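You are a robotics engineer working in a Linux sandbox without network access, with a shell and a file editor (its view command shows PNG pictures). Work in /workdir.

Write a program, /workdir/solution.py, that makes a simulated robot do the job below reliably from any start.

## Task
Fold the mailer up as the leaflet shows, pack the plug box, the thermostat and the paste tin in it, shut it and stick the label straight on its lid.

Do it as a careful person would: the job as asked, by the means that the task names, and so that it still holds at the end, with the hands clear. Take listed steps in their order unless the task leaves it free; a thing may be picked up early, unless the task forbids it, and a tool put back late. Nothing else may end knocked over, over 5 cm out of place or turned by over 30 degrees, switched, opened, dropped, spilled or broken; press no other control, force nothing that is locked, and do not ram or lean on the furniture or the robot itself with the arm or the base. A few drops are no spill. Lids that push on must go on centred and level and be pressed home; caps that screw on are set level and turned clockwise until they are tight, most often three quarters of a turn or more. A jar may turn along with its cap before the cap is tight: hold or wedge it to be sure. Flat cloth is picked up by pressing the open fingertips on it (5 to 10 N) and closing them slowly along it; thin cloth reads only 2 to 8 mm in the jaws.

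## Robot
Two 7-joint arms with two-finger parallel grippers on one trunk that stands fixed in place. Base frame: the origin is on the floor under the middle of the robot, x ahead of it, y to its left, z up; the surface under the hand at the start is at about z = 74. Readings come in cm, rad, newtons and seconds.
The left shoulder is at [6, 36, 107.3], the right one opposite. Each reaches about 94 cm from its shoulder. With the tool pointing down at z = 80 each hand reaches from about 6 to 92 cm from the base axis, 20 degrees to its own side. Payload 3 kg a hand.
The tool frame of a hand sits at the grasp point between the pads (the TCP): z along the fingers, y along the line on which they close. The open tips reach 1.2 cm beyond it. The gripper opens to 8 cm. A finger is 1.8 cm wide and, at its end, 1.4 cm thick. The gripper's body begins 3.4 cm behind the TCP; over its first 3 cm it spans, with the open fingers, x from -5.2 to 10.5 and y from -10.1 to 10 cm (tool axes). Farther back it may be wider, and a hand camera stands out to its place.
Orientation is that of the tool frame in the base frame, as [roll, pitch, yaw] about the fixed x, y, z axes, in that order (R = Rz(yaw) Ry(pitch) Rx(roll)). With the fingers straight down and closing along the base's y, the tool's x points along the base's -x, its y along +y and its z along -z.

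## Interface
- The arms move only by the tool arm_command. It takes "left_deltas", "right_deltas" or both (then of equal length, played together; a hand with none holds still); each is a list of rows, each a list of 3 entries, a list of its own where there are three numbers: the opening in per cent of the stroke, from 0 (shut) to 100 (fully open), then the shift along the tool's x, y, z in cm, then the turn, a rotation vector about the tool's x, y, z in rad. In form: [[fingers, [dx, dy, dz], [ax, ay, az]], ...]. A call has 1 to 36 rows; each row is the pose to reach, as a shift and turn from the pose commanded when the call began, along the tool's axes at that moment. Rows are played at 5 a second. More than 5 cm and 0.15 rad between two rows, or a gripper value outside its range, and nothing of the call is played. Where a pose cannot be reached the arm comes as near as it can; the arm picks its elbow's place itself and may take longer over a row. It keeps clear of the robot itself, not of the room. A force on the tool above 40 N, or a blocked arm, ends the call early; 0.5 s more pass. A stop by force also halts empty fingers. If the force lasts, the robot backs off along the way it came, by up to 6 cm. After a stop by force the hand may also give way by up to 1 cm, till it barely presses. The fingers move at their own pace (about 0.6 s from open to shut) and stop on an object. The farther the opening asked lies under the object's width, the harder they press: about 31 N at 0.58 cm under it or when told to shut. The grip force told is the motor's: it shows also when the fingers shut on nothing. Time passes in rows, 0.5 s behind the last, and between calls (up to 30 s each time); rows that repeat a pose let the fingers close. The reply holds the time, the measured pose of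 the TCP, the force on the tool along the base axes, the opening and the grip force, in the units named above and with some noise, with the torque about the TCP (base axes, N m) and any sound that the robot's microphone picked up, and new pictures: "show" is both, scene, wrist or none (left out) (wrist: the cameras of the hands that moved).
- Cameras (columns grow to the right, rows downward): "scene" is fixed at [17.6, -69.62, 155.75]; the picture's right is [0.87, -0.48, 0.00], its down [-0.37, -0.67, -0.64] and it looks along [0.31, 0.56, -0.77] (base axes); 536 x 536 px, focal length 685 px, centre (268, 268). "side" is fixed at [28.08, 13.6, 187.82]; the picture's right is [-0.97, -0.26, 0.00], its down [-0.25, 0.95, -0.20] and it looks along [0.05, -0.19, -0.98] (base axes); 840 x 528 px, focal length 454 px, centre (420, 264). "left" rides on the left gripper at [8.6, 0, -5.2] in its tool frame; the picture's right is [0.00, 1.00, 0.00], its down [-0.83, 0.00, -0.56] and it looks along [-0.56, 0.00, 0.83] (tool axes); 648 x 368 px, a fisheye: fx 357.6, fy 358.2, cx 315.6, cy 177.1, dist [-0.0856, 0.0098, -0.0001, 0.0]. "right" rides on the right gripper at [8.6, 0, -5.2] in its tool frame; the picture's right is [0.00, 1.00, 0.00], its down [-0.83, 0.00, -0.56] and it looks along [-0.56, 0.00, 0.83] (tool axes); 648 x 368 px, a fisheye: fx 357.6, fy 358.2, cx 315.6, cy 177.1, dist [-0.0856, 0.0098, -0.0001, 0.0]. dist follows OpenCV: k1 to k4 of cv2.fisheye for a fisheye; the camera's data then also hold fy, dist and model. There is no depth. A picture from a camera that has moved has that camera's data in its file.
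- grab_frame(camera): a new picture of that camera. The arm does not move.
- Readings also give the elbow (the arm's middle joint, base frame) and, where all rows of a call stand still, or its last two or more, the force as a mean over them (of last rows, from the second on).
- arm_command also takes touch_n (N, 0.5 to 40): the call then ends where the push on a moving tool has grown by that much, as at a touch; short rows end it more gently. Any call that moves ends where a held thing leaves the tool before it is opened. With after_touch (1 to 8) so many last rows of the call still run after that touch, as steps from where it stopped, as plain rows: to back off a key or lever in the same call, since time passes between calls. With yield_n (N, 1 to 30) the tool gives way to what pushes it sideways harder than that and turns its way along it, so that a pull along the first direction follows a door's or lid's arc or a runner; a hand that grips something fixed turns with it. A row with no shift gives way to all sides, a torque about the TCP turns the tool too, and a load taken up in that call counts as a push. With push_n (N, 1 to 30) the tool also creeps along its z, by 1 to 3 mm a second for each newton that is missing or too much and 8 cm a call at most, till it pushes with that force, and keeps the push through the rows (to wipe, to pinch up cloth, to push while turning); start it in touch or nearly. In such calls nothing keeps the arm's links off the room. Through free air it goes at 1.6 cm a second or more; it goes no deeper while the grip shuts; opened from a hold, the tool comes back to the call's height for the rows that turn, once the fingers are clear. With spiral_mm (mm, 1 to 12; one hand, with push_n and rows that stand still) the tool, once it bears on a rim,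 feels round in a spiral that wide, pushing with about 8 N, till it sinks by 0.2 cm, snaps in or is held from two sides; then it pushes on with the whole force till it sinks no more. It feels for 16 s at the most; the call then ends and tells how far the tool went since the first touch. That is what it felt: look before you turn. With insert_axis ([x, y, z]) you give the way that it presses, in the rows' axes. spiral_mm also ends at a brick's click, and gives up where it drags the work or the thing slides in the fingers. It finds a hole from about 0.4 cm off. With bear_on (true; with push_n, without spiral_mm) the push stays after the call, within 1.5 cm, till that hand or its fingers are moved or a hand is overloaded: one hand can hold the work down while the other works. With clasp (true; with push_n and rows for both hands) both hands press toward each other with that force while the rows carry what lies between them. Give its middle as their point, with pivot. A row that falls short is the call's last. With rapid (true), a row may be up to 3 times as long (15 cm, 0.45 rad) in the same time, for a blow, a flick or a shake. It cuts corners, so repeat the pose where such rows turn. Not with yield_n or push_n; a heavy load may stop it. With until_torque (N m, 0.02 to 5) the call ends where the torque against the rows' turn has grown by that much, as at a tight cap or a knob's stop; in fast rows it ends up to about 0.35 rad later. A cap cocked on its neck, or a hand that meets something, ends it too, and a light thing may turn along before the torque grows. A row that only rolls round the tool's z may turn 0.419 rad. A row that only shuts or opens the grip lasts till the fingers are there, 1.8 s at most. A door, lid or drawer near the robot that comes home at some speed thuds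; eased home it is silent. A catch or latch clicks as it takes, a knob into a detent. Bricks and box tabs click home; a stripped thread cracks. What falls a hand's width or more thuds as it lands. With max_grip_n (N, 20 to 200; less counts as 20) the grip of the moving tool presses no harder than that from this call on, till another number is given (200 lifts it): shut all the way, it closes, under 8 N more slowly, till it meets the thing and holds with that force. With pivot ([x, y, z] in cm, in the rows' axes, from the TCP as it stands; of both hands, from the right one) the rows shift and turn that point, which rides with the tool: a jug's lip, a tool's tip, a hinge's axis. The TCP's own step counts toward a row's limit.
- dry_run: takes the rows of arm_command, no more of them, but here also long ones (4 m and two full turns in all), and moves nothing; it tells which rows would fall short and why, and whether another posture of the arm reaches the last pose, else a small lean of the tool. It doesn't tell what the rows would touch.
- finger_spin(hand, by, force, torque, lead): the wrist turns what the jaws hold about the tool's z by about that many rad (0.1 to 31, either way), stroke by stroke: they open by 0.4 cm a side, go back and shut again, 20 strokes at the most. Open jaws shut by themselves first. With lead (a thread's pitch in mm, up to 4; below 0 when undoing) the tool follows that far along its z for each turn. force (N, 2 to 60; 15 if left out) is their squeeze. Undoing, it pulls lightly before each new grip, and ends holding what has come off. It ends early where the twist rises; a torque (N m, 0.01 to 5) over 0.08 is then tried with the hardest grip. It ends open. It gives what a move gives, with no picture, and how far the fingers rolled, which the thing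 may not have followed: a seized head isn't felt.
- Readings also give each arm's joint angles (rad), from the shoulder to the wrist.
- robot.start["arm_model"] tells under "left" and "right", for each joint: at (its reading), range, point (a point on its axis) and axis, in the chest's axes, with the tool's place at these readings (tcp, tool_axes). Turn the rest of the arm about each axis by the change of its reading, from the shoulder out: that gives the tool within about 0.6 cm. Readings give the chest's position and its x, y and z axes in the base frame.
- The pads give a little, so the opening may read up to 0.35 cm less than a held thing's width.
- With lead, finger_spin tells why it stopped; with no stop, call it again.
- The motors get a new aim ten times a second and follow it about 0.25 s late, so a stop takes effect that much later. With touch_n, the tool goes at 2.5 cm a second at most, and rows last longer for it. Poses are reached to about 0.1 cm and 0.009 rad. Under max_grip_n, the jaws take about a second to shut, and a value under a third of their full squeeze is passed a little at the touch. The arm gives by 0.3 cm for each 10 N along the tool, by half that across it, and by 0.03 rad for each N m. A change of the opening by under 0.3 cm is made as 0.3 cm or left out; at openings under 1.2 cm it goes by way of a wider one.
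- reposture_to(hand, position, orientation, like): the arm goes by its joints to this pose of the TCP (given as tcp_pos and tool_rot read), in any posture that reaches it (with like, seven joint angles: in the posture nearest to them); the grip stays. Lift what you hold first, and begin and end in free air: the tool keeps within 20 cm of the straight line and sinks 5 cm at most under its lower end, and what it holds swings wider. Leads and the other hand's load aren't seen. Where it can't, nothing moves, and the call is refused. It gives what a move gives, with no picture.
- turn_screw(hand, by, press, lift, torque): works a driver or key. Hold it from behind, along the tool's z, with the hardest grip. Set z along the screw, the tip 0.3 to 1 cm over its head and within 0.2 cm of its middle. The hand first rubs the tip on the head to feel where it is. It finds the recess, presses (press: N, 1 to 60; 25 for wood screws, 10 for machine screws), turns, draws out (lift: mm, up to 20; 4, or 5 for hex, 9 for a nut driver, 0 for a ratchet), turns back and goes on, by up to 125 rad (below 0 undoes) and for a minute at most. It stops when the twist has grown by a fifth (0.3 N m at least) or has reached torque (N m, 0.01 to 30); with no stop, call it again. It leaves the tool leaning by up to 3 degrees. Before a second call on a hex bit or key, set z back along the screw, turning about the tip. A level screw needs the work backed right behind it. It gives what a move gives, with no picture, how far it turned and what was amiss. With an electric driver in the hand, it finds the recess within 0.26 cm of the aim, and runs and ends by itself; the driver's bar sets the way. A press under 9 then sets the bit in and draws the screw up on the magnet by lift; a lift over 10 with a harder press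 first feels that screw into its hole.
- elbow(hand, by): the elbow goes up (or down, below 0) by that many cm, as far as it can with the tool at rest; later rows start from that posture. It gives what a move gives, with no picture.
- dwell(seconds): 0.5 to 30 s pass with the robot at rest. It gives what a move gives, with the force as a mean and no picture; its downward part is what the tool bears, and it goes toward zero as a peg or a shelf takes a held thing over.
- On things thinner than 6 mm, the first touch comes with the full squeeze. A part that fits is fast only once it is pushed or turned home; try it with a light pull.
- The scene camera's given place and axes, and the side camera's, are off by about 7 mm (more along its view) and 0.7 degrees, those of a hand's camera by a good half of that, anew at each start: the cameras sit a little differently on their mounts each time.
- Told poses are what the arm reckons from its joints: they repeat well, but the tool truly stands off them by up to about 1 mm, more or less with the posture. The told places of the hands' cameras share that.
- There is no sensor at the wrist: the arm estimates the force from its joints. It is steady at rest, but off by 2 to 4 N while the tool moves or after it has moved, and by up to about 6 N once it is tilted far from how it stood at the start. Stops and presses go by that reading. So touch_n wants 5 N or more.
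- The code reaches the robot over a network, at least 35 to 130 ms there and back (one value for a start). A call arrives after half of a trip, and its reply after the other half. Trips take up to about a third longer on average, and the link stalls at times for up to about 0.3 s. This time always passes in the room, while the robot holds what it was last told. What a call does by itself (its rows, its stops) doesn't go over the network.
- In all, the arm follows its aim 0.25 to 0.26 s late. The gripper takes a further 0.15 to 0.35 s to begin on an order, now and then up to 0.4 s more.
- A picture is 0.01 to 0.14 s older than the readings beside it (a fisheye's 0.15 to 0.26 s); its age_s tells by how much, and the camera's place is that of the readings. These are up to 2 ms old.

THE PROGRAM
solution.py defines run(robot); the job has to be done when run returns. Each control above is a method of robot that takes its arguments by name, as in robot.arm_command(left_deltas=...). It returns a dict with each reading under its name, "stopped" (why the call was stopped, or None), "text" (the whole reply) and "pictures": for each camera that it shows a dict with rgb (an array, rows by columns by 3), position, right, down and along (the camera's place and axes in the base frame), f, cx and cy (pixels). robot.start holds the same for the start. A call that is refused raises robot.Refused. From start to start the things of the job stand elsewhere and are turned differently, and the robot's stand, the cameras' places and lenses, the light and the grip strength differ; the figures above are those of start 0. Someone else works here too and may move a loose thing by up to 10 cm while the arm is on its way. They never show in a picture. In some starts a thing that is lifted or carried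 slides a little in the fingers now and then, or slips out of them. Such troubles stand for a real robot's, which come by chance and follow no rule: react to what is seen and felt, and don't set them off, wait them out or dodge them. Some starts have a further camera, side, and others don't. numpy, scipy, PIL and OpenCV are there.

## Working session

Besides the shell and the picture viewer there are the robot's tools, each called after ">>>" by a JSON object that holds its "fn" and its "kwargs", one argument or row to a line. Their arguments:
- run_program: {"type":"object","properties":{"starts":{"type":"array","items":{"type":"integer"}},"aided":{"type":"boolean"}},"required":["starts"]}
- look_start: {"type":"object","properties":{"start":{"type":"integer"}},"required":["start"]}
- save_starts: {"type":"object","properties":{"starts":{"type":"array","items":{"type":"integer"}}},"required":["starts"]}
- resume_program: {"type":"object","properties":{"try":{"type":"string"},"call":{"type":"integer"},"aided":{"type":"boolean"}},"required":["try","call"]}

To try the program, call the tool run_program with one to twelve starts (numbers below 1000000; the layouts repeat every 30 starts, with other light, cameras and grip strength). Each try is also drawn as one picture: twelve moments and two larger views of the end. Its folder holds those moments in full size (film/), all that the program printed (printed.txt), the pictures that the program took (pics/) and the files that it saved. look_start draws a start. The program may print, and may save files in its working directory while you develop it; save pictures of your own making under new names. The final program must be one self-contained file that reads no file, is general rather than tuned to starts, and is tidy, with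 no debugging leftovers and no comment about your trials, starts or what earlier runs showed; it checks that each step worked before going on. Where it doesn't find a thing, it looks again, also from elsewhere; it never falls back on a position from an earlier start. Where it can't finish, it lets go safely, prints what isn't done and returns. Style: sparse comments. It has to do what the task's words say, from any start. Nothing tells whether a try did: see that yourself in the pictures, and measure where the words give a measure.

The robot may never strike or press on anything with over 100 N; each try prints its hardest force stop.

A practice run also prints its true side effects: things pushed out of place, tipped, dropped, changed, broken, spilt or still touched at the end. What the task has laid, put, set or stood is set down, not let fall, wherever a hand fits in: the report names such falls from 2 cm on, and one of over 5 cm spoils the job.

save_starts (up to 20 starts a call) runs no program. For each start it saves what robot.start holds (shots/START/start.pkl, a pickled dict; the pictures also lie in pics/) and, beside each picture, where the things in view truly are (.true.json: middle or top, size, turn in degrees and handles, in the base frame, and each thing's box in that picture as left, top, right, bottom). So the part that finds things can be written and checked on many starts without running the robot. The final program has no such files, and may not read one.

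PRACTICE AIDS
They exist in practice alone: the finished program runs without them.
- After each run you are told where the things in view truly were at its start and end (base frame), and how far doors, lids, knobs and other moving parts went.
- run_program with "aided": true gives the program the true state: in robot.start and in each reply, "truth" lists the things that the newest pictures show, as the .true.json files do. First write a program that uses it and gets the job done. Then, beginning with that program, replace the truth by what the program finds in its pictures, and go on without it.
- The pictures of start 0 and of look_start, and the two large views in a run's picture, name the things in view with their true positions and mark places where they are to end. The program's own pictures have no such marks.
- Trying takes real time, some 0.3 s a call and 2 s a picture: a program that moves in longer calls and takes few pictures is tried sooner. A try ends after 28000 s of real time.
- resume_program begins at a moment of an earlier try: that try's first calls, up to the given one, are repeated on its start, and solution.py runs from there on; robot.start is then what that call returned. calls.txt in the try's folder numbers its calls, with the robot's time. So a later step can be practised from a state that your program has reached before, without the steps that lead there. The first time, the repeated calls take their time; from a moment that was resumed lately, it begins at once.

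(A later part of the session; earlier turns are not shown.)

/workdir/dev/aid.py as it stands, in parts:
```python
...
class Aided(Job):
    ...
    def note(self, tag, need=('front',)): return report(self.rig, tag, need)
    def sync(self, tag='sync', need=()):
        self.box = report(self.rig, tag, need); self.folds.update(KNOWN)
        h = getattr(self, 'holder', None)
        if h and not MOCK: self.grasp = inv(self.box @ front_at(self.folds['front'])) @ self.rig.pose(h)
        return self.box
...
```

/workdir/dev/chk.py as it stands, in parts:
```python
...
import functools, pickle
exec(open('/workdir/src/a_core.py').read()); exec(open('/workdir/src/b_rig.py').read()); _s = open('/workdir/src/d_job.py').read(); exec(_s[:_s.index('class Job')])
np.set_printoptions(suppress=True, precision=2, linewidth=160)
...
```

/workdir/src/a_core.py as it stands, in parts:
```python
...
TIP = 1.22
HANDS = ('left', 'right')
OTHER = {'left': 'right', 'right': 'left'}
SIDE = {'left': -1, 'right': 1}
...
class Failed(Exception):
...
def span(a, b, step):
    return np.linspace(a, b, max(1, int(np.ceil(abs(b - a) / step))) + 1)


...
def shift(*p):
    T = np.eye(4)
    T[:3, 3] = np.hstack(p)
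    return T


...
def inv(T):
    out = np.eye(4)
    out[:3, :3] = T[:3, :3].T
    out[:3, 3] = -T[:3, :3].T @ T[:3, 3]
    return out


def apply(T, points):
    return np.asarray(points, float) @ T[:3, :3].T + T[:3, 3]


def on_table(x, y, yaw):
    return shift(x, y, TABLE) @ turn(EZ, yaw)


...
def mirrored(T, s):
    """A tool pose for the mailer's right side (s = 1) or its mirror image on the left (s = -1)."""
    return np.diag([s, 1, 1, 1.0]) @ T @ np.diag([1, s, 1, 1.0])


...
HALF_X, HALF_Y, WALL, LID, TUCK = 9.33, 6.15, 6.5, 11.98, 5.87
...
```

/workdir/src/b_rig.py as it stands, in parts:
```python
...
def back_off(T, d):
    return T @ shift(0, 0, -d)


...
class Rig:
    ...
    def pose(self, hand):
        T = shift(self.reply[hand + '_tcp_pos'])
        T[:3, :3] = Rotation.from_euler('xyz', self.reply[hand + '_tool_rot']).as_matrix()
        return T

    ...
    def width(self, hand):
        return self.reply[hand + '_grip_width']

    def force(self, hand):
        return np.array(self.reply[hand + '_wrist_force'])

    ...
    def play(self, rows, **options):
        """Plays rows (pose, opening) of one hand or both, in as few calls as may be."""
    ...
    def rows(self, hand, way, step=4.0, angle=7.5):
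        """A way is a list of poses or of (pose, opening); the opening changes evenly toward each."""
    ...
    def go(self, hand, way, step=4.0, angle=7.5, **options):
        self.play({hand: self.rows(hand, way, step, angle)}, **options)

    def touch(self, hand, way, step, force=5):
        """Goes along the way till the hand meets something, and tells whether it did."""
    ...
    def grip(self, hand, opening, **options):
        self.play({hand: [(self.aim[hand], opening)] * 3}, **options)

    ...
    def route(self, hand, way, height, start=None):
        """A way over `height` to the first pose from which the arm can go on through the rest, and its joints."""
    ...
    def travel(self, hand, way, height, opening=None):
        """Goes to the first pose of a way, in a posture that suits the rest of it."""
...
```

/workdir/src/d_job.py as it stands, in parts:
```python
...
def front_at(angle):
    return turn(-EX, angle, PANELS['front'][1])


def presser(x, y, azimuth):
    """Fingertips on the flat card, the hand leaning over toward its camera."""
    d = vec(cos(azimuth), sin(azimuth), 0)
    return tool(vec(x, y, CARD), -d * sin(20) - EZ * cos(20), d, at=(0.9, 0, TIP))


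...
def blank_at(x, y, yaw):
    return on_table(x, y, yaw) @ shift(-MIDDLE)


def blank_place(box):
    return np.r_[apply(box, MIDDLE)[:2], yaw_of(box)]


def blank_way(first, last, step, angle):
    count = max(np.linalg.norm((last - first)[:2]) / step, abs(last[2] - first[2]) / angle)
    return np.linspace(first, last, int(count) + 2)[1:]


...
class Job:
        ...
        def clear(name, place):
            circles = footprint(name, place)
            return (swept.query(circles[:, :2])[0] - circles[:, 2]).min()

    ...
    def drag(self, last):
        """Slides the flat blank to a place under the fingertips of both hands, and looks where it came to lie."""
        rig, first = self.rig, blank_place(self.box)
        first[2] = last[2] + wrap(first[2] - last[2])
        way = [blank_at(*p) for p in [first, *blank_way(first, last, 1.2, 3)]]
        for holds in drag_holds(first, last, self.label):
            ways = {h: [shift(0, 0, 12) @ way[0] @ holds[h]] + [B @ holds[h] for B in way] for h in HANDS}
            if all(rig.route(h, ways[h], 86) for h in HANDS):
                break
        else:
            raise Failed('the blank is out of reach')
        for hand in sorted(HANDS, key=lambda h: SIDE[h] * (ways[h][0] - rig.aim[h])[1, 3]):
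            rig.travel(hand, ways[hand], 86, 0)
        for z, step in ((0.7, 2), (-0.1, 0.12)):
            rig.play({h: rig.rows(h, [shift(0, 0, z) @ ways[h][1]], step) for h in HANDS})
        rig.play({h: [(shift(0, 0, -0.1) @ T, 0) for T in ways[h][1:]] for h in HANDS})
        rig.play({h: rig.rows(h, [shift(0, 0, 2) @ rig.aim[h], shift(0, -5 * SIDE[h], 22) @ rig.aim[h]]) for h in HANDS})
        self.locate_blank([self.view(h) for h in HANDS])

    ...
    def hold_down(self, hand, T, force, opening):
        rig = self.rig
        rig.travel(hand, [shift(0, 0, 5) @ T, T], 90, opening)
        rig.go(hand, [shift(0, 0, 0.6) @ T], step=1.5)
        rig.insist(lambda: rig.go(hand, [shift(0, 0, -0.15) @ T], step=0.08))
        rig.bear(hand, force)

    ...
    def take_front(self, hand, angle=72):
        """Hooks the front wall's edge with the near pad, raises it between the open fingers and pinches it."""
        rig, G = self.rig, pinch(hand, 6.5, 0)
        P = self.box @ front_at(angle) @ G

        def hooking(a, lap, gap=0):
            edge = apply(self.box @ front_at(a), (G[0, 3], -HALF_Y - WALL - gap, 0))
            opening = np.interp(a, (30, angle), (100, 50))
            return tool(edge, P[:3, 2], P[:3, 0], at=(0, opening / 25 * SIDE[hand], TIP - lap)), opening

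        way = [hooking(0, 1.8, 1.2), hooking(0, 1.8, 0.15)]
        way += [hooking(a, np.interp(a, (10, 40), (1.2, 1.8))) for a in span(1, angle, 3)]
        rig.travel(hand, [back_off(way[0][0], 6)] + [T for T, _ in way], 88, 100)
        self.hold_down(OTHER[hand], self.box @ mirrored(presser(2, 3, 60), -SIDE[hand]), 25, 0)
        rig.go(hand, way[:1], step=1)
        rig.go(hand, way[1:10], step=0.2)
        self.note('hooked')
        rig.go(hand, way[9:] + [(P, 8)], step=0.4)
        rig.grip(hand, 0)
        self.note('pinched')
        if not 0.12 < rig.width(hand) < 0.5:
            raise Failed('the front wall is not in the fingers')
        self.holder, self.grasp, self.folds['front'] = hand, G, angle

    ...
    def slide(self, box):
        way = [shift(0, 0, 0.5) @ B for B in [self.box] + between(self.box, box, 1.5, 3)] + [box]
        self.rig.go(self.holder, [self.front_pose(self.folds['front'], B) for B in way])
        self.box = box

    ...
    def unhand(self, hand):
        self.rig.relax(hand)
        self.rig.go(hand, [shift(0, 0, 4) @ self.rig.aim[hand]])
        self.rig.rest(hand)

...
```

View /workdir/runs/091_start0/film.png

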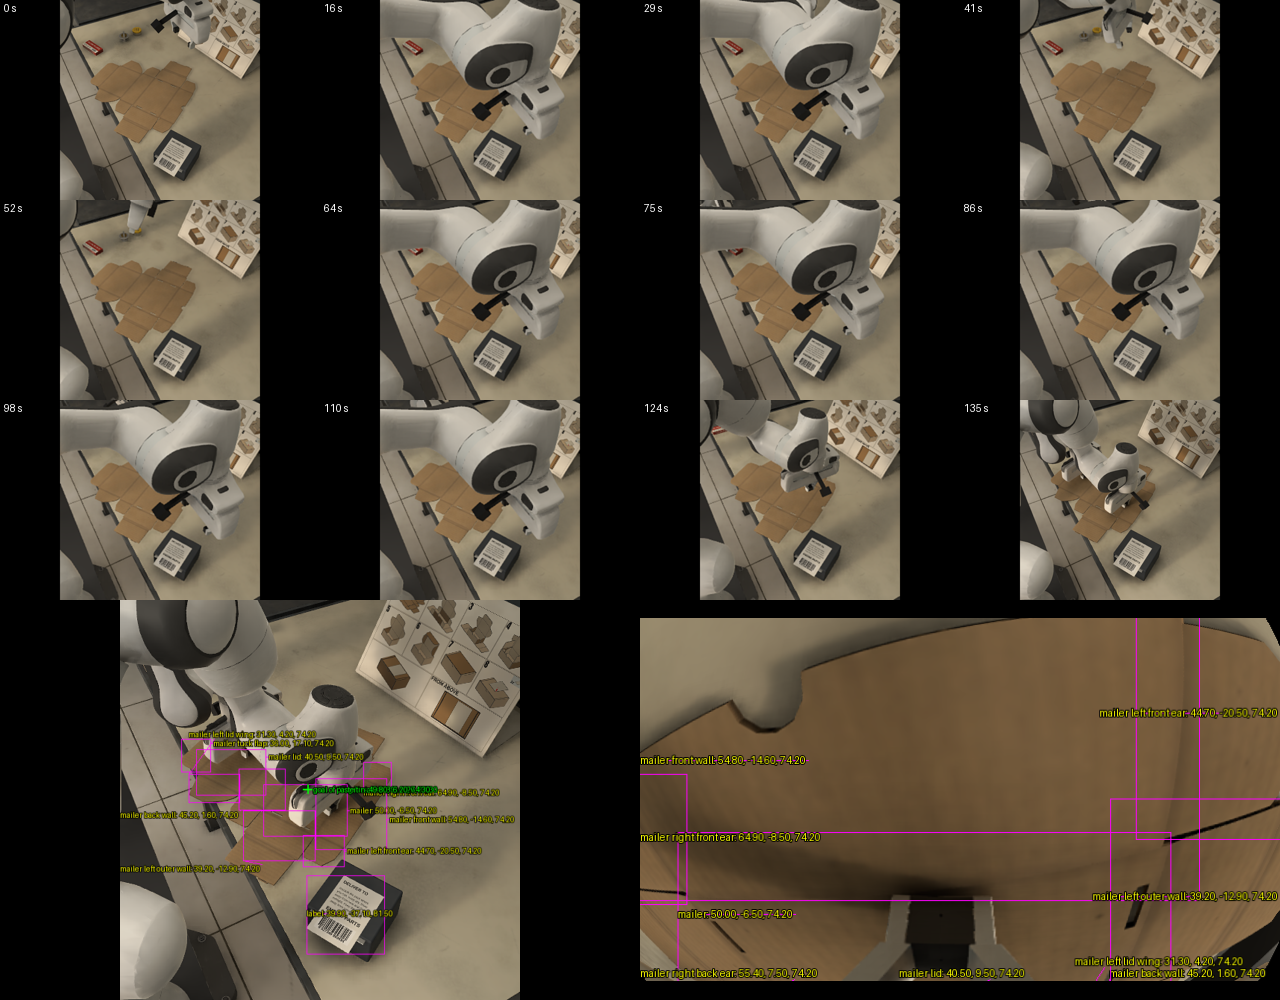

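```bash
cd /workdir && grep -l -i 'drag' dev/*.py; cat dev/m1.py; grep -n 'def take_front' -A32 bak/src_090/d_job.py 2>/dev/null || grep -n 'def take_front' -A32 bak/src_090/*.py; cat dev/mock.py
```

```text
dev/mock.py

def run(robot):
    J = Aided(robot); rig = J.rig; J.holder = None
    B = J.sync('start'); QUIET.extend(HANDS)
    def both(f, **k): rig.play({h: rig.rows(h, f(h), **k) for h in HANDS})
    for z, speed, goal in ((0.1, 0.5, on_table(54, 8, -83)), (0.2, 1.2, on_table(54, 12, -123)), (-0.1, 1.2, on_table(52, 6, -90))):
        C = {h: tool(vec(12 * SIDE[h] - 2, 4, z), -EZ, SIDE[h] * EX, at=(0, 0, TIP)) for h in HANDS}
        for h in HANDS: rig.travel(h, [shift(0, 0, 2) @ B @ C[h], B @ C[h]], 78 if z != 0.1 else 88, 0)
        both(lambda h: [shift(0, 0, 0.5) @ B @ C[h]], step=1); both(lambda h: [B @ C[h]], step=0.1)
        rig.play({h: [(W @ C[h], 0) for W in between(B, goal, speed, 2.5 * speed)] for h in HANDS}); print(rig.force('left'), rig.force('right'))
        both(lambda h: [shift(0, 0, 2) @ rig.aim[h]]); print(goal[:2, 3], yaw_of(goal))
        if MOCK: J.box = goal
        B = J.sync('pressed')
    C = {'right': tool(vec(15.75, 7.75, 0.05), -EZ, EX, at=(0, 0, TIP)), 'left': tool(vec(-15.75, -7.75, 0.05), -EZ, -EX, at=(0, 0, TIP))}
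    out = {h: shift(0.6 * SIDE[h], 0.6 * SIDE[h], 0) @ C[h] for h in HANDS}; QUIET.clear()
    for h in HANDS:
        rig.travel(h, [shift(0, 0, 2) @ B @ out[h], B @ C[h]], 78, 0)
    both(lambda h: [shift(0, 0, 0.5) @ B @ out[h]], step=1); both(lambda h: [B @ out[h], B @ C[h]], step=0.1); J.sync('caged')
    for goal in (on_table(54, 12, -83), on_table(54, 14, -140), on_table(46, 12, -80), on_table(54, 5, -90)):
        way = between(B, goal, 1, 2.5)
        rig.play({h: [(W @ C[h], 0) for W in way] for h in HANDS}); B = goal; print(goal[:2, 3], yaw_of(goal)); J.sync('moved')
201:    def take_front(self, hand, x, angle=74):
202-        """Raises the front wall between the open fingers and pinches it, while the other hand holds the mailer."""
203-        rig = self.rig
204-        G = pinch(hand, x, 0)
205-        P = self.box @ front_at(angle) @ G
206-        first = min(self.folds['front'] - 8, angle)
207-        way = []
208-        for a in span(first, angle, 4):
209-            edge = apply(self.box @ front_at(a), (x, -HALF_Y - WALL, 0))
210-            way.append(tool(edge, P[:3, 2], P[:3, 0], at=(0, 2.4 * SIDE[hand], -0.6)))
211-        before = shift(-1.2 * self.box[:3, 1]) @ way[0]
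212-        rig.travel(hand, [back_off(before, 5)] + way, 92, 60)
213-        rig.go(hand, [before], step=1)
214-        rig.go(hand, way + [(P, 8)], step=0.4)
215-        rig.grip(hand, 0)
216-        if not 0.12 < rig.width(hand) < 0.5:
217-            raise Failed('the front wall is not in the fingers')
218-        self.holder, self.grasp, self.folds['front'] = hand, G, angle
219-
220-    def bend_front(self, angle):
221-        self.rig.go(self.holder, [self.front_pose(a) for a in span(self.folds['front'], angle, 4)])
222-        self.folds['front'] = angle
223-
224-    def front_pose(self, angle, box=None):
225-        return (self.box if box is None else box) @ front_at(angle) @ self.grasp
226-
227-    def placed(self, hand, way):
228-        """A way given for the mailer's right side, on this hand's side of it in the base frame."""
229-        return [(self.box @ mirrored(T, SIDE[hand]), opening) for T, opening in way]
230-
231-    def set_front(self):
232-        """Bends the front wall right over and holds it there, so that it stays nearly upright afterwards."""
233-        rig, hand, other = self.rig, self.holder, OTHER[self.holder]
"""kinematic stand-in for the robot: python dev/mock.py START [yaw x y]"""
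import sys, pickle, json, glob, copy, numpy as np
from scipy.spatial.transform import Rotation
S = {}; exec(open('/workdir/solution.py').read(), S)
S['MOCK'] = True; SEEN = set(); NOTES = {}; FACES = {n: S['outer_face'](n, .8) + (0, 0, .15) for n in S['PANELS']}
class Robot:
    class Refused(Exception): pass
    def __init__(s, n):
        s.start = pickle.load(open(f'/workdir/shots/{n}/start.pkl', 'rb')); s.T = {}
        for f in glob.glob(f'/workdir/shots/{n}/pics/*.true.json'):
            for t in json.load(open(f))['things']: s.T.setdefault(t['name'], t)
        s.T = {k: v for k, v in s.T.items() if 'now' not in v}
        s.arms = {h: S['Arm'](s.start, h) for h in S['HANDS']}; s.r = dict(s.start); s.n = 0; s.t = 0; s.busy = None
        s.q = {h: np.array(s.start[h + '_joint angles']) for h in s.arms}; s.P = {}
        for h in s.arms:
            s.P[h] = S['shift'](s.start[h + '_tcp_pos']); s.P[h][:3, :3] = Rotation.from_euler('xyz', s.start[h + '_tool_rot']).as_matrix()
    def arm_command(s, **a):
        s.n += 1; rows = {h: a[h + '_deltas'] for h in s.arms if h + '_deltas' in a}; P0 = dict(s.P); worst = 99; notes = {}
        for i in range(len(next(iter(rows.values())))):
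            s.t += .2
            for h, r in rows.items():
                g, d, w = r[i]; D = S['shift'](d); D[:3, :3] = Rotation.from_rotvec(w).as_matrix(); T = P0[h] @ D
                E = S['inv'](s.P[h]) @ T; assert np.linalg.norm(E[:3, 3]) <= 5 and np.linalg.norm(S['rotvec'](E)) <= .15 and 0 <= g <= 100 and len(r) <= 36
                q = s.arms[h].solve(T, s.q[h])
                if q is None:
                    notes[h[0] + ':UNREACH'] = 0
                else: s.q[h] = q
                s.P[h] = T; s.r[h + "_grip_width"] = max(.3, g * .08)
                if i % 2 or i == len(r) - 1: s.check(h, T, g, notes)
            A, B = (s.arms[h].balls(s.q[h]) for h in s.arms)
            worst = min(worst, (np.linalg.norm(A[:, None, :3] - B[None, :, :3], axis=2) - A[:, None, 3] - B[None, :, 3]).min())
            hh = S['box_distance'](S['apply'](S['inv'](s.P['left']) @ s.P['right'], S['box_points'](S['hand_boxes'](100)[6:], 2)), S['hand_boxes'](100)[6:]).min()
            if hh < 1.5: notes['hands'] = min(hh, notes.get('hands', 9))
        if worst < 2.5: notes['arms'] = worst
        where = '/'.join([f.name for f in __import__('traceback').extract_stack() if f.filename == '<string>' and f.name not in ('play', '_heard', 'go', '<lambda>', 'push', 'insist', 'grip', 'travel')][-2:])
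        for k, v in notes.items():
            if v < {'arms': float(__import__('os').environ.get('ARMS', 0)), 'tips': .2}.get(k.split(':')[-1], 9): d = NOTES.setdefault(where, {}); d[k] = min(v, d.get(k, 9))
        for h in s.arms:
            s.r[h + '_tcp_pos'] = s.P[h][:3, 3].tolist(); s.r[h + '_tool_rot'] = Rotation.from_matrix(s.P[h][:3, :3]).as_euler('xyz').tolist(); s.r[h + '_joint angles'] = s.q[h].tolist()
        fr = sys._getframe()
        while fr:
            if fr.f_code.co_name == 'pick' and g == 0: s.r[fr.f_locals['hand'] + '_grip_width'] = S['ITEMS'][fr.f_locals['name']][1]
            fr = fr.f_back
        s.r['left_mean force'] = s.r['right_mean force'] = 0
        s.r['stopped'] = None; s.r['text'] = 'heard: click'; return dict(s.r)
    def check(s, h, T, g, notes):
        boxes = np.vstack([S['hand_boxes'](g), [((-4.2, -4.2, -29), (4.2, 4.2, -10.4))]]); d = {}
        corners = S['apply'](T, S['box_points'](boxes, 2.5)); d['table'] = S['apply'](T, S['box_points'](boxes[6:], 99))[:, 2].min() - 74
        d['tips'] = corners[:, 2].min() - 74 + .45
        f = s.T['label']; d['feeder'] = S['gap_to_feeder'](S['shift'](f['centre']) @ S['turn'](S['EZ'], f['yaw']), corners) - .5
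        if 'hook' in ''.join(x.name for x in __import__('traceback').extract_stack()) or T[0, 3] < EDGES[0] + 3: d.pop('tips')
        for n in S['ITEMS']:
            c = np.array(s.T[n]['centre']); near = corners[corners[:, 2] < 74 + s.T[n]['size'][2]]
            if len(near) and n != s.busy: d[n] = np.linalg.norm(near[:, :2] - c[:2], axis=1).min() - (2.5 if n == 'plug box' else 2.6)
        J = S.get('JOB')
        if J:
            F = S['panel_frames'](J.folds)
            for n, P in FACES.items(): d[n] = S['box_distance'](S['apply'](S['inv'](T) @ J.box @ F[n], P), boxes[6:]).min()
            if __import__('os').environ.get('FINGERS'):
                for n, P in FACES.items(): d['f ' + n] = S['box_distance'](S['apply'](S['inv'](T) @ J.box @ F[n], P), boxes[:6]).min() + .3
        for k, v in d.items():
            if v < .5: notes[h[0] + ':' + k] = min(v, notes.get(h[0] + ':' + k, 9))
    def dwell(s, seconds): s.t += seconds; return dict(s.r)
    def grab_frame(s, camera): return dict(s.r, truth=list(s.T.values()), pictures={camera: None})
r = Robot(int(sys.argv[1])); EDGES = json.load(open('/workdir/dev/edges.json'))[sys.argv[1]]
if __import__('os').environ.get('FROM'):
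    r.start = pickle.load(open(__import__('os').environ['FROM'], 'rb')); r.r = dict(r.start)
    for h in r.arms:
        r.q[h] = np.array(r.start[h + '_joint angles']); r.P[h] = S['shift'](r.start[h + '_tcp_pos']); r.P[h][:3, :3] = Rotation.from_euler('xyz', r.start[h + '_tool_rot']).as_matrix()
if len(sys.argv) > 2: r.T['mailer'].update(yaw=float(sys.argv[2]), centre=[float(sys.argv[3]), float(sys.argv[4]), 74.1])
if __import__('os').environ.get('PARKED'):
    for n, x in (('plug box', 46), ('paste tin', 57), ('thermostat', 66)): r.T[n].update(centre=[x, 54, 75], yaw=0)
S['KNOWN'].update(json.loads(__import__('os').environ.get('FOLDS', '{}')))
def report(rig, *a, **k):
    if getattr(r, 'synced', 0): S['KNOWN'].clear(); return S['JOB'].box
    r.synced = 1; return S['true_box'](r.T)
S['report'] = report
_t = S['Rig'].touch
S['Rig'].touch = lambda self, hand, way, step, force=5: (self.go(hand, S['between'](self.aim[hand], way[-1], np.linalg.norm(way[-1][:3,3]-self.aim[hand][:3,3])/1.9)[:1], step), True)[1]
TRUE = [S['true_box'](r.T)]; J = S['Job']; r.synced = 1
S.update(learn_table_colour=lambda v: 0, spot_blank=lambda v: (TRUE[0], 1), calibrate=lambda v, b: (b, 1), table_edges=lambda v: EDGES)
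J.view = lambda self, hand: None; J.locate_blank = lambda self, views: setattr(self, 'box', TRUE[0])
def wrapped(name, before):
    f = getattr(J, name)
    def g(self, *a, **k): after = before(self, *a); out = f(self, *a, **k); after and after(); return out
    setattr(J, name, g)
def _drag(self, last): TRUE[0] = S['blank_at'](*last); r.log += ' >%.0f,%.0f,%.0f' % tuple(last)
def _park(self, name, place):
    x, y = place[:2, 3]
    r.busy = name; r.log += ' %s(%.0f,%.0f)' % (name[:2], x, y)
    return lambda: (r.T[name].update(centre=[x, y, 75], yaw=0), setattr(r, 'busy', None))
r.log = ''; wrapped('drag', _drag); wrapped('park', _park)
if __import__('os').environ.get('FROM') or len(sys.argv) > 2: r.synced = 0
try: S['run'](r)
except S['Failed'] as e: print('mock FAILED', e, [f.name for f in __import__('traceback').extract_tb(e.__traceback__)][2:])
print('mock', sys.argv[1], r.log, end=' '); print(r.n, 'c', *['| %s: %s' % (w, ' '.join('%s %.1f' % kv for kv in d.items())) for w, d in NOTES.items()])
```

```bash
cd /workdir && cat > dev/p2.py <<'EOF'

def run(robot):
    J = Aided(robot); rig = J.rig
    B = J.sync('start'); QUIET.extend(HANDS)
    def both(f, step, **k): rig.play({h: rig.rows(h, f(h), step) for h in HANDS}, **k)
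    def show(tag): print(tag, *['%s z%.2f F%s' % (h[0], rig.pose(h)[2, 3] - 74 - TIP, np.round(rig.force(h))) for h in HANDS])
    C = {h: shift(0, 0, 74 + TIP - rig.pose(h)[2, 3]) @ rig.pose(h) for h in HANDS}
    C = {h: inv(B) @ C[h] for h in HANDS}
    place = blank_place(B)
    for mode, z, speed, move in (('pos', -0.1, 1.2, (2, 6, -15)), ('pos', 0.1, 1.2, (2, 6, -15)), ('push', 0.1, 1.2, (0, 6, -15)), ('pos', -0.1, 0.5, (-2, -6, 15)), ('push', 0.1, 1.2, (-2, -10, 30))):
        both(lambda h: [shift(0, 0, 2) @ B @ C[h]], 2); both(lambda h: [shift(0, 0, 0.7) @ B @ C[h]], 1); both(lambda h: [shift(0, 0, z) @ B @ C[h]], 0.12); show('down')
        way = [shift(0, 0, z) @ blank_at(*p) for p in blank_way(place, place + move, speed, 2.5 * speed)]
        try:
            if mode == 'push':
                rig.play({h: [(way[0] @ inv(blank_at(*blank_way(place, place + move, speed, 2.5 * speed)[0])) @ B @ C[h], 0)] * 6 + [(W @ C[h], 0) for W in way] for h in HANDS}, push_n=7); show('pushed')
            else:
                n = int(2.4 / speed)
                for k in range(0, len(way), n):
                    rig.play({h: [(W @ C[h], 0) for W in way[k:k + n]] for h in HANDS}); show(' %d' % k)
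        except Stopped as e: print(str(e)[:70]); show('stopped')
        both(lambda h: [shift(0, 0, 2) @ rig.aim[h]], 1); rig.aim = {h: rig.pose(h) for h in HANDS}; rig.strained.clear()
        B = J.sync('end'); print(mode, z, speed, 'miss', blank_place(B) - place - move); place = blank_place(B)
EOF
./mk p2
```

```text
(no output)
```

>>> {"fn": "resume_program", "kwargs": {
  "try": "091_start0",
  "call": 72,
  "aided": true
}}

```text
start 0: the program ran to its end; ended at 169 s after 35 calls; force stops 4, the hardest at 40 N; side effects: none; picture: runs/092_start0/film.png
truly, at the start (base frame, cm): mailer middle [50.2, -6.7, 74.1], turned 32.0 degrees; plug box middle [36.8, 36.4, 74.9], turned -70.0 degrees; mailer inside top [50.0, -6.3, 74.3], turned 32.0 degrees; thermostat middle [53.7, 36.0, 76.2], turned 71.0 degrees; paste tin middle [61.8, 37.8, 75.2], turned -117.0 degrees; label middle [39.9, -37.1, 81.5], turned -61.0 degrees; mailer front wall middle [55.2, -14.6, 74.1], turned to 0.0 degrees (shut 90.0, open 0.0); mailer right front ear middle [65.1, -8.3, 74.1], turned to -0.0 degrees (shut 90.0, open 0.0); mailer left front ear middle [45.1, -20.7, 74.1], turned to -0.0 degrees (shut 90.0, open 0.0); mailer right outer wall middle [60.9, 0.0, 74.1], turned to 0.0 degrees (shut 90.0, open 0.0); mailer right lid wing middle [49.3, 14.9, 74.1], turned to 0.0 degrees (shut 90.0, open 0.0); mailer left outer wall middle [39.5, -13.3, 74.1], turned to 0.0 degrees (shut 90.0, open 0.0); mailer right wall top middle [63.9, 1.9, 74.1], turned to 0.0 degrees (shut 90.0, open 0.0); mailer back wall middle [45.2, 1.3, 74.1], turned to -0.0 degrees (shut 90.0, open 0.0); mailer tuck flap middle [35.6, 16.7, 74.1], turned to -0.0 degrees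 (shut 90.0, open 0.0); mailer left wall top middle [36.5, -15.2, 74.1], turned to 0.0 degrees (shut 90.0, open 0.0)
truly, at the end (base frame, cm): mailer middle [51.0, -10.0, 74.2], turned 43.0 degrees; plug box middle [37.0, 54.8, 74.9], turned 0.0 degrees; mailer inside top [50.7, -9.7, 74.3], turned 43.0 degrees; thermostat middle [53.9, 54.9, 76.2], turned 71.0 degrees; paste tin middle [61.9, 54.8, 75.2], turned -117.0 degrees; label middle [39.9, -37.1, 81.5], turned -61.0 degrees; mailer lid middle [38.3, 3.7, 74.1], turned to 0.0 degrees (shut 90.0, open 0.0); mailer front wall middle [57.4, -16.8, 74.2], turned to 0.0 degrees (shut 90.0, open 0.0); mailer tuck flap middle [32.2, 10.2, 74.2], turned to 0.2 degrees (shut 90.0, open 0.0); mailer back wall middle [44.6, -3.1, 74.2], turned to -0.0 degrees (shut 90.0, open 0.0); mailer right lid wing middle [46.0, 11.0, 74.2], turned to 0.4 degrees (shut 90.0, open 0.0); mailer left front ear middle [48.7, -24.8, 74.2], turned to 0.1 degrees (shut 90.0, open 0.0); mailer left outer wall middle [41.8, -18.6, 74.2], turned to 0.0 degrees (shut 90.0, open 0.0); mailer left lid wing middle [30.5, -3.5, 74.2], turned to 0.2 degrees (shut 90.0, open 0.0); mailer right back ear middle [53.3, 4.8, 74.2], turned to 0.3 degrees (shut 90.0, open 0.0); mailer right front ear middle [65.9, -8.8, 74.2], turned to 0.0 degrees (shut 90.0, open 0.0)
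truly, parts that move: mailer front wall turns from 90 (shut) to 0 (open) degrees: 0 at the start, 0 to 0.1 on the way, 0 at the end; mailer right front ear turns from 90 (shut) to 0 (open) degrees: -0 at the start, -0 to -0 on the way, 0 at the end; mailer left front ear turns from 90 (shut) to 0 (open) degrees: -0 at the start, -0 to 0.1 on the way, 0.1 at the end; mailer right outer wall turns from 90 (shut) to 0 (open) degrees: 0 at the start, 0 to 0 on the way, 0 at the end; mailer right lid wing turns from 90 (shut) to 0 (open) degrees: 0 at the start, 0 to 0.4 on the way, 0.4 at the end; mailer left outer wall turns from 90 (shut) to 0 (open) degrees: 0 at the start, 0 to 0 on the way, 0 at the end; mailer right wall top turns from 90 (shut) to 0 (open) degrees: 0 at the start, 0 to 0 on the way, 0 at the end; mailer back wall turns from 90 (shut) to 0 (open) degrees: -0 at the start, -0.1 to -0 on the way, -0 at the end
start: box [50.2 -6.7] 31.9 z-0.05 t0 | | l [ 2.39 18.51  1.88] F[1 1 1] w0.00 | r [-2.56 -5.44  1.89] F[-1  1  2] w0.00
down l z0.37 F[-2.  1. 12.] r z0.24 F[-2. -2.  8.]
stopped in row 2 (left hand): the force on the tool passed its limit a
stopped l z0.41 F[ 2. -0.  1.] r z0.27 F[ 0. -0.  0.]
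end: box [50.4 -5.7] 29.9 z0.05 t0 |
pos -0.1 1.2 miss [-1.6  -4.88 12.94]
down l z0.37 F[0. 1. 6.] r z0.27 F[-1.  1.  4.]
 0 l z0.38 F[-0. -1.  7.] r z0.25 F[-2. -4.  4.]
stopped in row 2 (left hand): the force on the tool passed its limit a
stopped l z0.38 F[ 0.  1. -0.] r z0.27 F[-1. -1.  1.]
end: box [50.7 -4.1] 26.1 z0.05 t0 |
pos 0.1 1.2 miss [-1.32 -4.2  11.17]
down l z0.38 F[-0.  3.  8.] r z0.24 F[-2. -0.  4.]
stopped in row 9 (right hand): the force on the tool passed its limit 
stopped l z0.39 F[2. 2. 0.] r z0.26 F[-2. -0. -0.]
end: box [50.8 -2.9] 23.5 z0.05 t0 |
push 0.1 1.2 miss [ 0.36 -4.68 12.45]
down l z0.38 F[-0.  2. 11.] r z0.24 F[-1. -2.  8.]
 0 l z0.36 F[ 4.  5. 11.] r z0.22 F[-2.  1.  9.]
 4 l z0.37 F[ 2.  6. 10.] r z0.24 F[-2.  1.  8.]
 8 l z0.36 F[ 6.  5. 11.] r z0.23 F[-2.  3.  9.]
 12 l z0.37 F[ 5.  5. 12.] r z0.25 F[-4.  2. 12.]
end: box [50.6 -7.5] 35.6 z0.05 t0 |
pos -0.1 0.5 miss [ 0.61  0.72 -2.89]
down l z0.37 F[-1.  1.  8.] r z0.26 F[-2. -1.  4.]
stopped in row 12 (left hand): the force on the tool passed its limit 
stopped l z0.37 F[ 2.  1. -0.] r z0.23 F[ 0. -2.  2.]
end: box [ 51. -10.] 43.0 z0.05 t0 |
push 0.1 1.2 miss [  1.75   6.97 -22.64]
```

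```bash
cd /workdir; grep -h -E '^(over|free|pinched|hooked|lifted)' runs/0[3-5]*/printed.txt | head -12 | cut -c1-220; grep -n 'def lift_front' -A32 bak/src_090/d_job.py; cat dev/h1.py dev/h2.py dev/h4.py dev/h7.py dev/h8.py dev/h9.py dev/h10.py
```

```text
free: box [55.2 -5.6] -82.0 z-0.05 t0 |front=42 | l [-0.98  1.36  1.69] F[-1 -1 15] w7.98 | r [  2.6  -15.92   7.78] F[-2 -3 -1] w0.00
free: box [54.5 -5.4] -82.0 z-0.05 t0 |front=1 | l [-1.78  2.51  1.71] F[ 2  1 16] w7.94 | r [  2.39 -15.32   8.8 ] F[-1 -1  0] w0.00
free: box [54.9  8.4] -108.1 z-0.05 t0 |front=27 back=64 lid=5 | r [  6.13 -10.3   12.01] F[-1 -1  1] w4.74
pinched: box [56.5  8. ] -111.7 z0.05 t0 |front=71 | l [-6.15 -8.15  6.7 ] F[ 6 -6 14] w0.47 | r [19.51 -0.32  1.52] F[-2 -1 12] w0.00
free: box [57.8  8.5] -107.5 z-0.05 t0 |front=65 RFE=81 | l [-6.13 -8.74  6.45] F[ 1 -3  8] w0.52 | r [12.96 -6.4  11.03] F[-2 -2  0] w0.00
free: box [54.9  8.4] -108.1 z-0.05 t0 |front=27 back=64 lid=5 | r [  6.11 -10.26  12.03] F[-1 -1  2] w4.74
free: box [54.9  8.4] -108.1 z-0.05 t0 |front=27 back=64 lid=5 | r [  6.11 -10.26  12.03] F[-1 -1  2] w4.74
pinched: box [55.2  8.5] -108.1 z0.05 t0 |front=72 back=64 | l [-7.37 -7.99  5.91] F[ 1  1 -1] w0.28 | r [ 8.91 -2.32  1.52] F[-1 -1 19] w0.00
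free: box [55.1  8.7] -108.1 z0.05 t0 |front=91 RFE=81 | l [-7.25 -6.07  6.13] F[ 0 -1  3] w0.26 | r [22.48 -3.61  9.38] F[-2 -1  0] w0.00
free: box [55.1  8.7] -108.1 z0.05 t0 |front=91 RFE=81 RBE=26 RW=47 | l [-7.24 -6.09  6.14] F[-1 -1  3] w0.26 | r [19.01  3.21 10.54] F[-2 -2  0] w0.00
over: box [52.6  7.7] -87.1 z-0.05 t0 |front=135 | l [-8.46  3.16  1.68] F[ 3 -4 20] w0.00 | r [ 6.33 -1.74  4.85] F[ 0 -3  7] w2.48
free: box [52.6  7.7] -87.1 z-0.05 t0 |front=80 | l [-8.47  3.18  1.68] F[ 2 -3 20] w0.00 | r [ 6.09 -7.62  6.36] F[-1 -1  1] w2.44

def run(robot):
    J = Aided(robot); rig = J.rig; J.regain('right')
    if MOCK:
        J.grasp = pinch('right', 6.5, 0); rig.travel('right', [J.front_pose(74)], 92, 0); rig.rest('left')
    J.slide(on_table(52, 8, -90)); J.sync('slid', ['front'])
    J.set_front(); J.sync('set', ['front'])
    J.fold_front_ear('left'); J.sync('LFE', ['left front ear'])
    J.fold_back_ear('left'); J.sync('LBE', ['left back ear'])
    J.lift_side('left'); J.sync('LS', ['left outer'])

def run(robot):
    J = Aided(robot); rig = J.rig; J.regain('right')
    if MOCK:
        J.grasp = pinch('right'); rig.travel('right', [J.front_pose(90)], 92, 0); rig.rest('left')
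    J.fold_back_ear('left'); J.sync('LBE', ['left back ear'])
    J.lift_side('left'); J.sync('LS', ['left outer'])
    J.change_hands(); J.sync('changed', ['front'])
    J.fold_front_ear('right'); J.sync('RFE', ['right front ear'])
    J.fold_back_ear('right'); J.sync('RBE', ['right back ear'])
    J.lift_side('right'); J.sync('RS', ['right outer'])

def run(robot):
    J = Aided(robot); rig = J.rig; J.regain('left')
    if MOCK:
        J.grasp = pinch('left'); rig.travel('left', [J.front_pose(90)], 92, 0); rig.rest('right')
    J.raise_back('right')
    J.pin_walls('left'); print(np.degrees(rotvec(inv(J.box @ tool(vec(0, 0, 0), -EZ, -EX)) @ rig.pose('left'))))
    J.let_go('right'); J.sync('free', ['front', 'back', 'right back ear'])
    J.roll_side('right')
    J.let_go('right', 70); J.sync('done', ['front', 'back', 'right inner'])

def run(robot):
    J = Aided(robot); rig = J.rig; J.holder = None; rig.strained = {'left'}
    J.sync('resume', ['front', 'back'])
    rig.go('right', [shift(0, 0, 6) @ rig.aim['right']])
    rig.relax('left'); rig.go('left', [shift(0, 0, 4) @ rig.aim['left']]); rig.rest('left')
    J.sync('free', ['front', 'back', 'left back ear', 'left front ear'])
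    J.hold_box('right')
    J.roll_side('left')
    rig.relax('right'); rig.go('right', [shift(0, 0, 4) @ rig.aim['right']]); rig.rest('right')
    J.sync('box', ['front', 'back', 'left inner', 'lid'])
    for name in ITEMS:
        J.pack(name, 'left')
        J.sync(name, ['lid'])
        T = truth(rig, ('left',))
        for n in ITEMS:
            if n in T: print(n, apply(inv(J.box), T[n]['centre']), T[n].get('tilt'))

def run(robot):
    J = Aided(robot); rig = J.rig; J.holder = None; rig.strained = {'right'}
    J.sync('resume', ['front', 'back'])
    rig.go('left', [shift(0, 0, 4) @ rig.aim['left']])
    rig.relax('right'); rig.go('right', [shift(0, 0, 4) @ rig.aim['right']]); rig.rest('right')
    J.sync('box', ['front', 'back', 'left inner', 'lid'])
    for name in ITEMS:
        J.pack(name, 'left')
        J.sync(name, ['lid'])
        T = truth(rig, ('left',))
        for n in ITEMS:
            if n in T: print(n, apply(inv(J.box), T[n]['centre']), T[n].get('tilt'))

def run(robot):
    J = Aided(robot); rig = J.rig; J.holder = None
    J.sync('resume', ['lid'])
    rig.rest('left'); J.hold_box('left', 9, -11, 4); J.sync('held'); J.fold_wing('right'); rig.rest('right'); J.unhand('left')
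    J.hold_box('right', 9, -11, 4); J.sync('held'); J.fold_wing('left'); J.fold_tuck('left'); rig.rest('left'); J.unhand('right')
    J.sync('ready', ['lid', 'tuck'])
    J.enter_wings(); rig.rest('left')
    J.sync('wings', ['lid', 'tuck'])
    J.enter_tuck('right')

def run(robot):
    J = Aided(robot); rig = J.rig; J.holder = None
    J.sync('resume', ['lid'])
    J.hold_rim('left'); J.sync('held', ['lid'])
    J.shut_lid('right'); rig.rest('right'); J.unhand('left'); J.sync('end', ['lid', 'tuck'])
```

```bash
cd /workdir && python - <<'EOF'
import re
p='src/d_job.py'; s=open(p).read()
a=s.index("        way = [hooking(0, 1.8, 1.2)"); b=s.index("        rig.grip(hand, 0)\n        self.note('pinched')")
s=s[:a]+'''        approach = [hooking(0, 2, 1.2), hooking(0, 2, -0.5)]
        way = [hooking(a, np.interp(a, (35, 55), (1.5, 1.8)), np.interp(a, (45, angle), (-0.15, 0))) for a in span(0, angle, 3)]
        rig.travel(hand, [back_off(approach[0][0], 6)] + [T for T, _ in approach + way], 88, 100)
        self.hold_down(OTHER[hand], self.box @ mirrored(presser(2, 3, 60), -SIDE[hand]), 25, 0)
        rig.go(hand, approach[:1], step=1)
        if not rig.touch(hand, approach[1:], 0.06, 6):
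            raise Failed('the front wall was not felt')
        self.note('felt')
        offset = shift(self.box[:3, 1] * ((rig.pose(hand) - hooking(0, 2)[0])[:3, 3] @ self.box[:3, 1]))
        print('offset', offset[:3, 3])
        way = [(offset @ T, opening) for T, opening in way]
        rig.go(hand, way[:8], step=0.2)
        self.note('hooked')
        rig.go(hand, way[7:14], step=0.2)
        self.note('hooked')
        rig.go(hand, way[13:] + [(P, 8)], step=0.4)
'''+s[b:]
s=s.replace("""            edge = apply(self.box @ front_at(a), (G[0, 3], -HALF_Y - WALL - gap, 0))
""","""            edge = apply(self.box @ shift(0, -gap, 0) @ front_at(a), (G[0, 3], -HALF_Y - WALL, 0))
""")
s=s.replace("blank_way(first, last, 1.2, 3)]]","blank_way(first, last, 0.45, 1.2)]]")
s=s.replace("for z, step in ((0.7, 2), (-0.1, 0.12)):","for z, step in ((0.7, 2), (-0.05, 0.1)):").replace("(shift(0, 0, -0.1) @ T, 0) for T in ways[h][1:]","(shift(0, 0, -0.05) @ T, 0) for T in ways[h][1:]")
s=s.replace("if all(rig.route(h, ways[h], 86) for h in HANDS):","if all(rig.route(h, ways[h][::4], 86) for h in HANDS):").replace("rig.travel(hand, ways[hand], 86, 0)","rig.travel(hand, ways[hand][::4], 86, 0)")
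open(p,'w').write(s)
EOF
cat > dev/p3.py <<'EOF'

def run(robot):
    J = Aided(robot); rig = J.rig
    J.box = on_table(43.89, 28.21, -97.71); J.near = 34.9
    J.take_front('right')
    J.unhand('left')
    J.slide(on_table(50, 24, -90)); J.note('slid')
EOF
./mk p3
```

```text
(no output)
```

>>> {"fn": "resume_program", "kwargs": {
  "try": "091_start17",
  "call": 118,
  "aided": true
}}

```text
start 17: the program crashed; ended at 235 s after 8 calls; force stops 0; side effects: order box is still touched; picture: runs/093_start17/film.png
truly, at the start (base frame, cm): mailer middle [65.0, 17.1, 74.1], turned 114.0 degrees; plug box middle [40.6, 37.4, 74.9], turned 97.0 degrees; mailer inside top [64.6, 16.9, 74.3], turned 114.0 degrees; thermostat middle [53.7, 47.5, 76.2], turned -62.0 degrees; paste tin middle [72.3, 50.7, 75.2], turned 118.0 degrees; label middle [53.8, -18.9, 81.5], turned -99.0 degrees; mailer right inner wall middle [56.8, 35.1, 74.1], turned to 0.0 degrees (shut 90.0, open 0.0); mailer right wall top middle [58.3, 31.8, 74.1], turned to 0.0 degrees (shut 90.0, open 0.0); mailer right outer wall middle [59.8, 28.6, 74.1], turned to 0.0 degrees (shut 90.0, open 0.0); mailer right back ear middle [51.7, 24.0, 74.1], turned to 0.0 degrees (shut 90.0, open 0.0); mailer left back ear middle [61.4, 2.6, 74.1], turned to 0.0 degrees (shut 90.0, open 0.0); mailer left lid wing middle [52.3, -0.3, 74.1], turned to 0.0 degrees (shut 90.0, open 0.0); label feeder middle [56.4, -19.3, 77.7], turned -99.0 degrees; mailer right lid wing middle [43.6, 19.0, 74.1], turned to 0.0 degrees (shut 90.0, open 0.0); mailer right front ear middle [68.6, 31.6, 74.1], turned to -0.0 degrees (shut 90.0, open 0.0); mailer left outer wall middle [70.2, 5.6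, 74.1], turned to 0.0 degrees (shut 90.0, open 0.0)
truly, at the end (base frame, cm): mailer middle [43.9, 28.3, 74.1], turned -98.0 degrees; plug box middle [61.9, 64.7, 74.9], turned -180.0 degrees; mailer inside top [44.3, 28.3, 74.3], turned -98.0 degrees; thermostat middle [71.9, 64.8, 76.2], turned -62.0 degrees; paste tin middle [72.3, 50.7, 75.2], turned 118.0 degrees; label middle [53.8, -18.9, 81.5], turned -99.0 degrees; mailer right front ear middle [33.1, 18.0, 74.2], turned to 0.2 degrees (shut 90.0, open 0.0); mailer front wall middle [34.7, 29.6, 74.2], turned to 0.1 degrees (shut 90.0, open 0.0); mailer back wall middle [53.3, 27.0, 74.1], turned to 0.0 degrees (shut 90.0, open 0.0); mailer right outer wall middle [42.2, 15.9, 74.1], turned to 0.0 degrees (shut 90.0, open 0.0); mailer left outer wall middle [45.7, 40.8, 74.1], turned to 0.0 degrees (shut 90.0, open 0.0); mailer left back ear middle [54.8, 38.7, 74.2], turned to 0.3 degrees (shut 90.0, open 0.0); mailer right wall top middle [41.7, 12.3, 74.2], turned to 0.2 degrees (shut 90.0, open 0.0); mailer left wall top middle [46.2, 44.4, 74.2], turned to 0.2 degrees (shut 90.0, open 0.0); mailer right back ear middle [51.5, 15.4, 74.2], turned to 0.3 degrees (shut 90.0, open 0.0); mailer right inner wall middle [41.2, 8.8, 74.2], turned to 0.1 degrees (shut 90.0, open 0.0)
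truly, parts that move: mailer right inner wall turns from 90 (shut) to 0 (open) degrees: 0 at the start, 0 to 0.1 on the way, 0.1 at the end; mailer right wall top turns from 90 (shut) to 0 (open) degrees: 0 at the start, 0 to 0.2 on the way, 0.2 at the end; mailer right outer wall turns from 90 (shut) to 0 (open) degrees: 0 at the start, 0 to 0.1 on the way, 0 at the end; mailer right back ear turns from 90 (shut) to 0 (open) degrees: 0 at the start, 0 to 0.3 on the way, 0.3 at the end; mailer left back ear turns from 90 (shut) to 0 (open) degrees: 0 at the start, 0 to 0.3 on the way, 0.3 at the end; mailer left lid wing turns from 90 (shut) to 0 (open) degrees: 0 at the start, 0 to 0.4 on the way, 0.4 at the end; mailer right lid wing turns from 90 (shut) to 0 (open) degrees: 0 at the start, 0 to 0.4 on the way, 0.1 at the end; mailer right front ear turns from 90 (shut) to 0 (open) degrees: -0 at the start, -0 to 0.2 on the way, 0.2 at the end
Traceback (most recent call last):
  File "solution.py", line 1428, in run
    J.take_front('right')
    ~~~~~~~~~~~~^^^^^^^^^
  File "solution.py", line 1065, in take_front
    raise Failed('the front wall was not felt')
<run_path>.Failed: the front wall was not felt
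```

View /workdir/runs/093_start17/film.png

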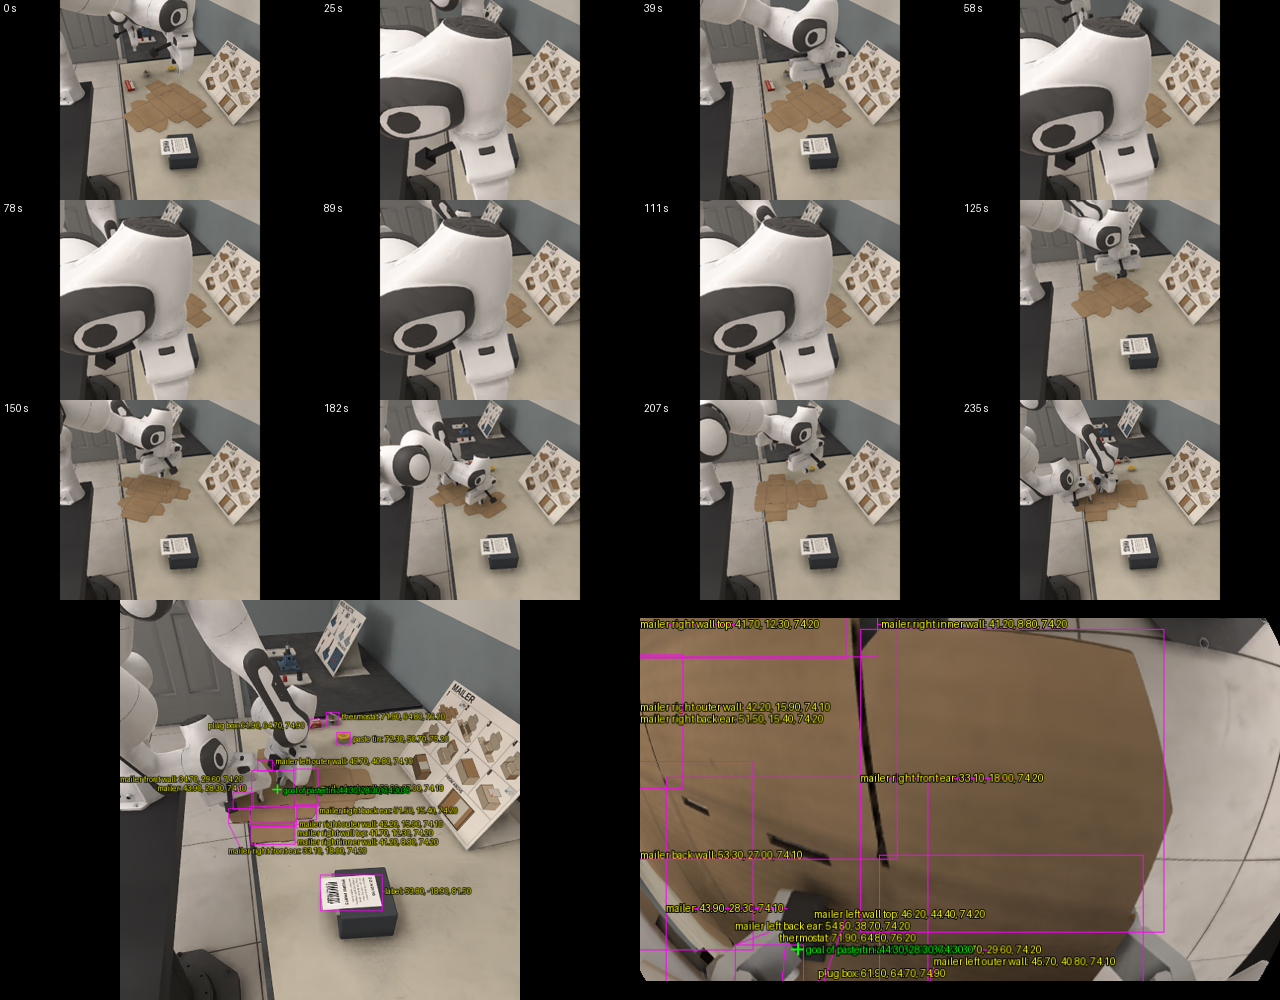

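```bash
cd /workdir && cat > dev/p3.py <<'EOF'

def run(robot):
    J = Aided(robot); rig = J.rig; rig.opening['left'] = 0
    B = J.sync('start'); T = rig.pose('right'); QUIET.append('left')
    print('pad at edge height', apply(inv(B) @ T, (0, 4, TIP - 2)), 'tip', apply(inv(B) @ T, (0, 4, TIP)), apply(inv(B) @ T, (0, -4, TIP)))
    for d in (-1, -0.6, -0.4, -0.2, 0, 0.1, 0.2, 0.3, 0.4):
        rig.go('right', [shift(d * B[:3, 1]) @ T] * 3, step=0.1); print(d, apply(inv(B) @ rig.pose('right'), (0, 4, TIP - 2)), np.round(rig.force('right') @ B[:3, :3], 1), rig.width('right'))
    J.note('x')
EOF
./mk p3
```

```text
(no output)
```

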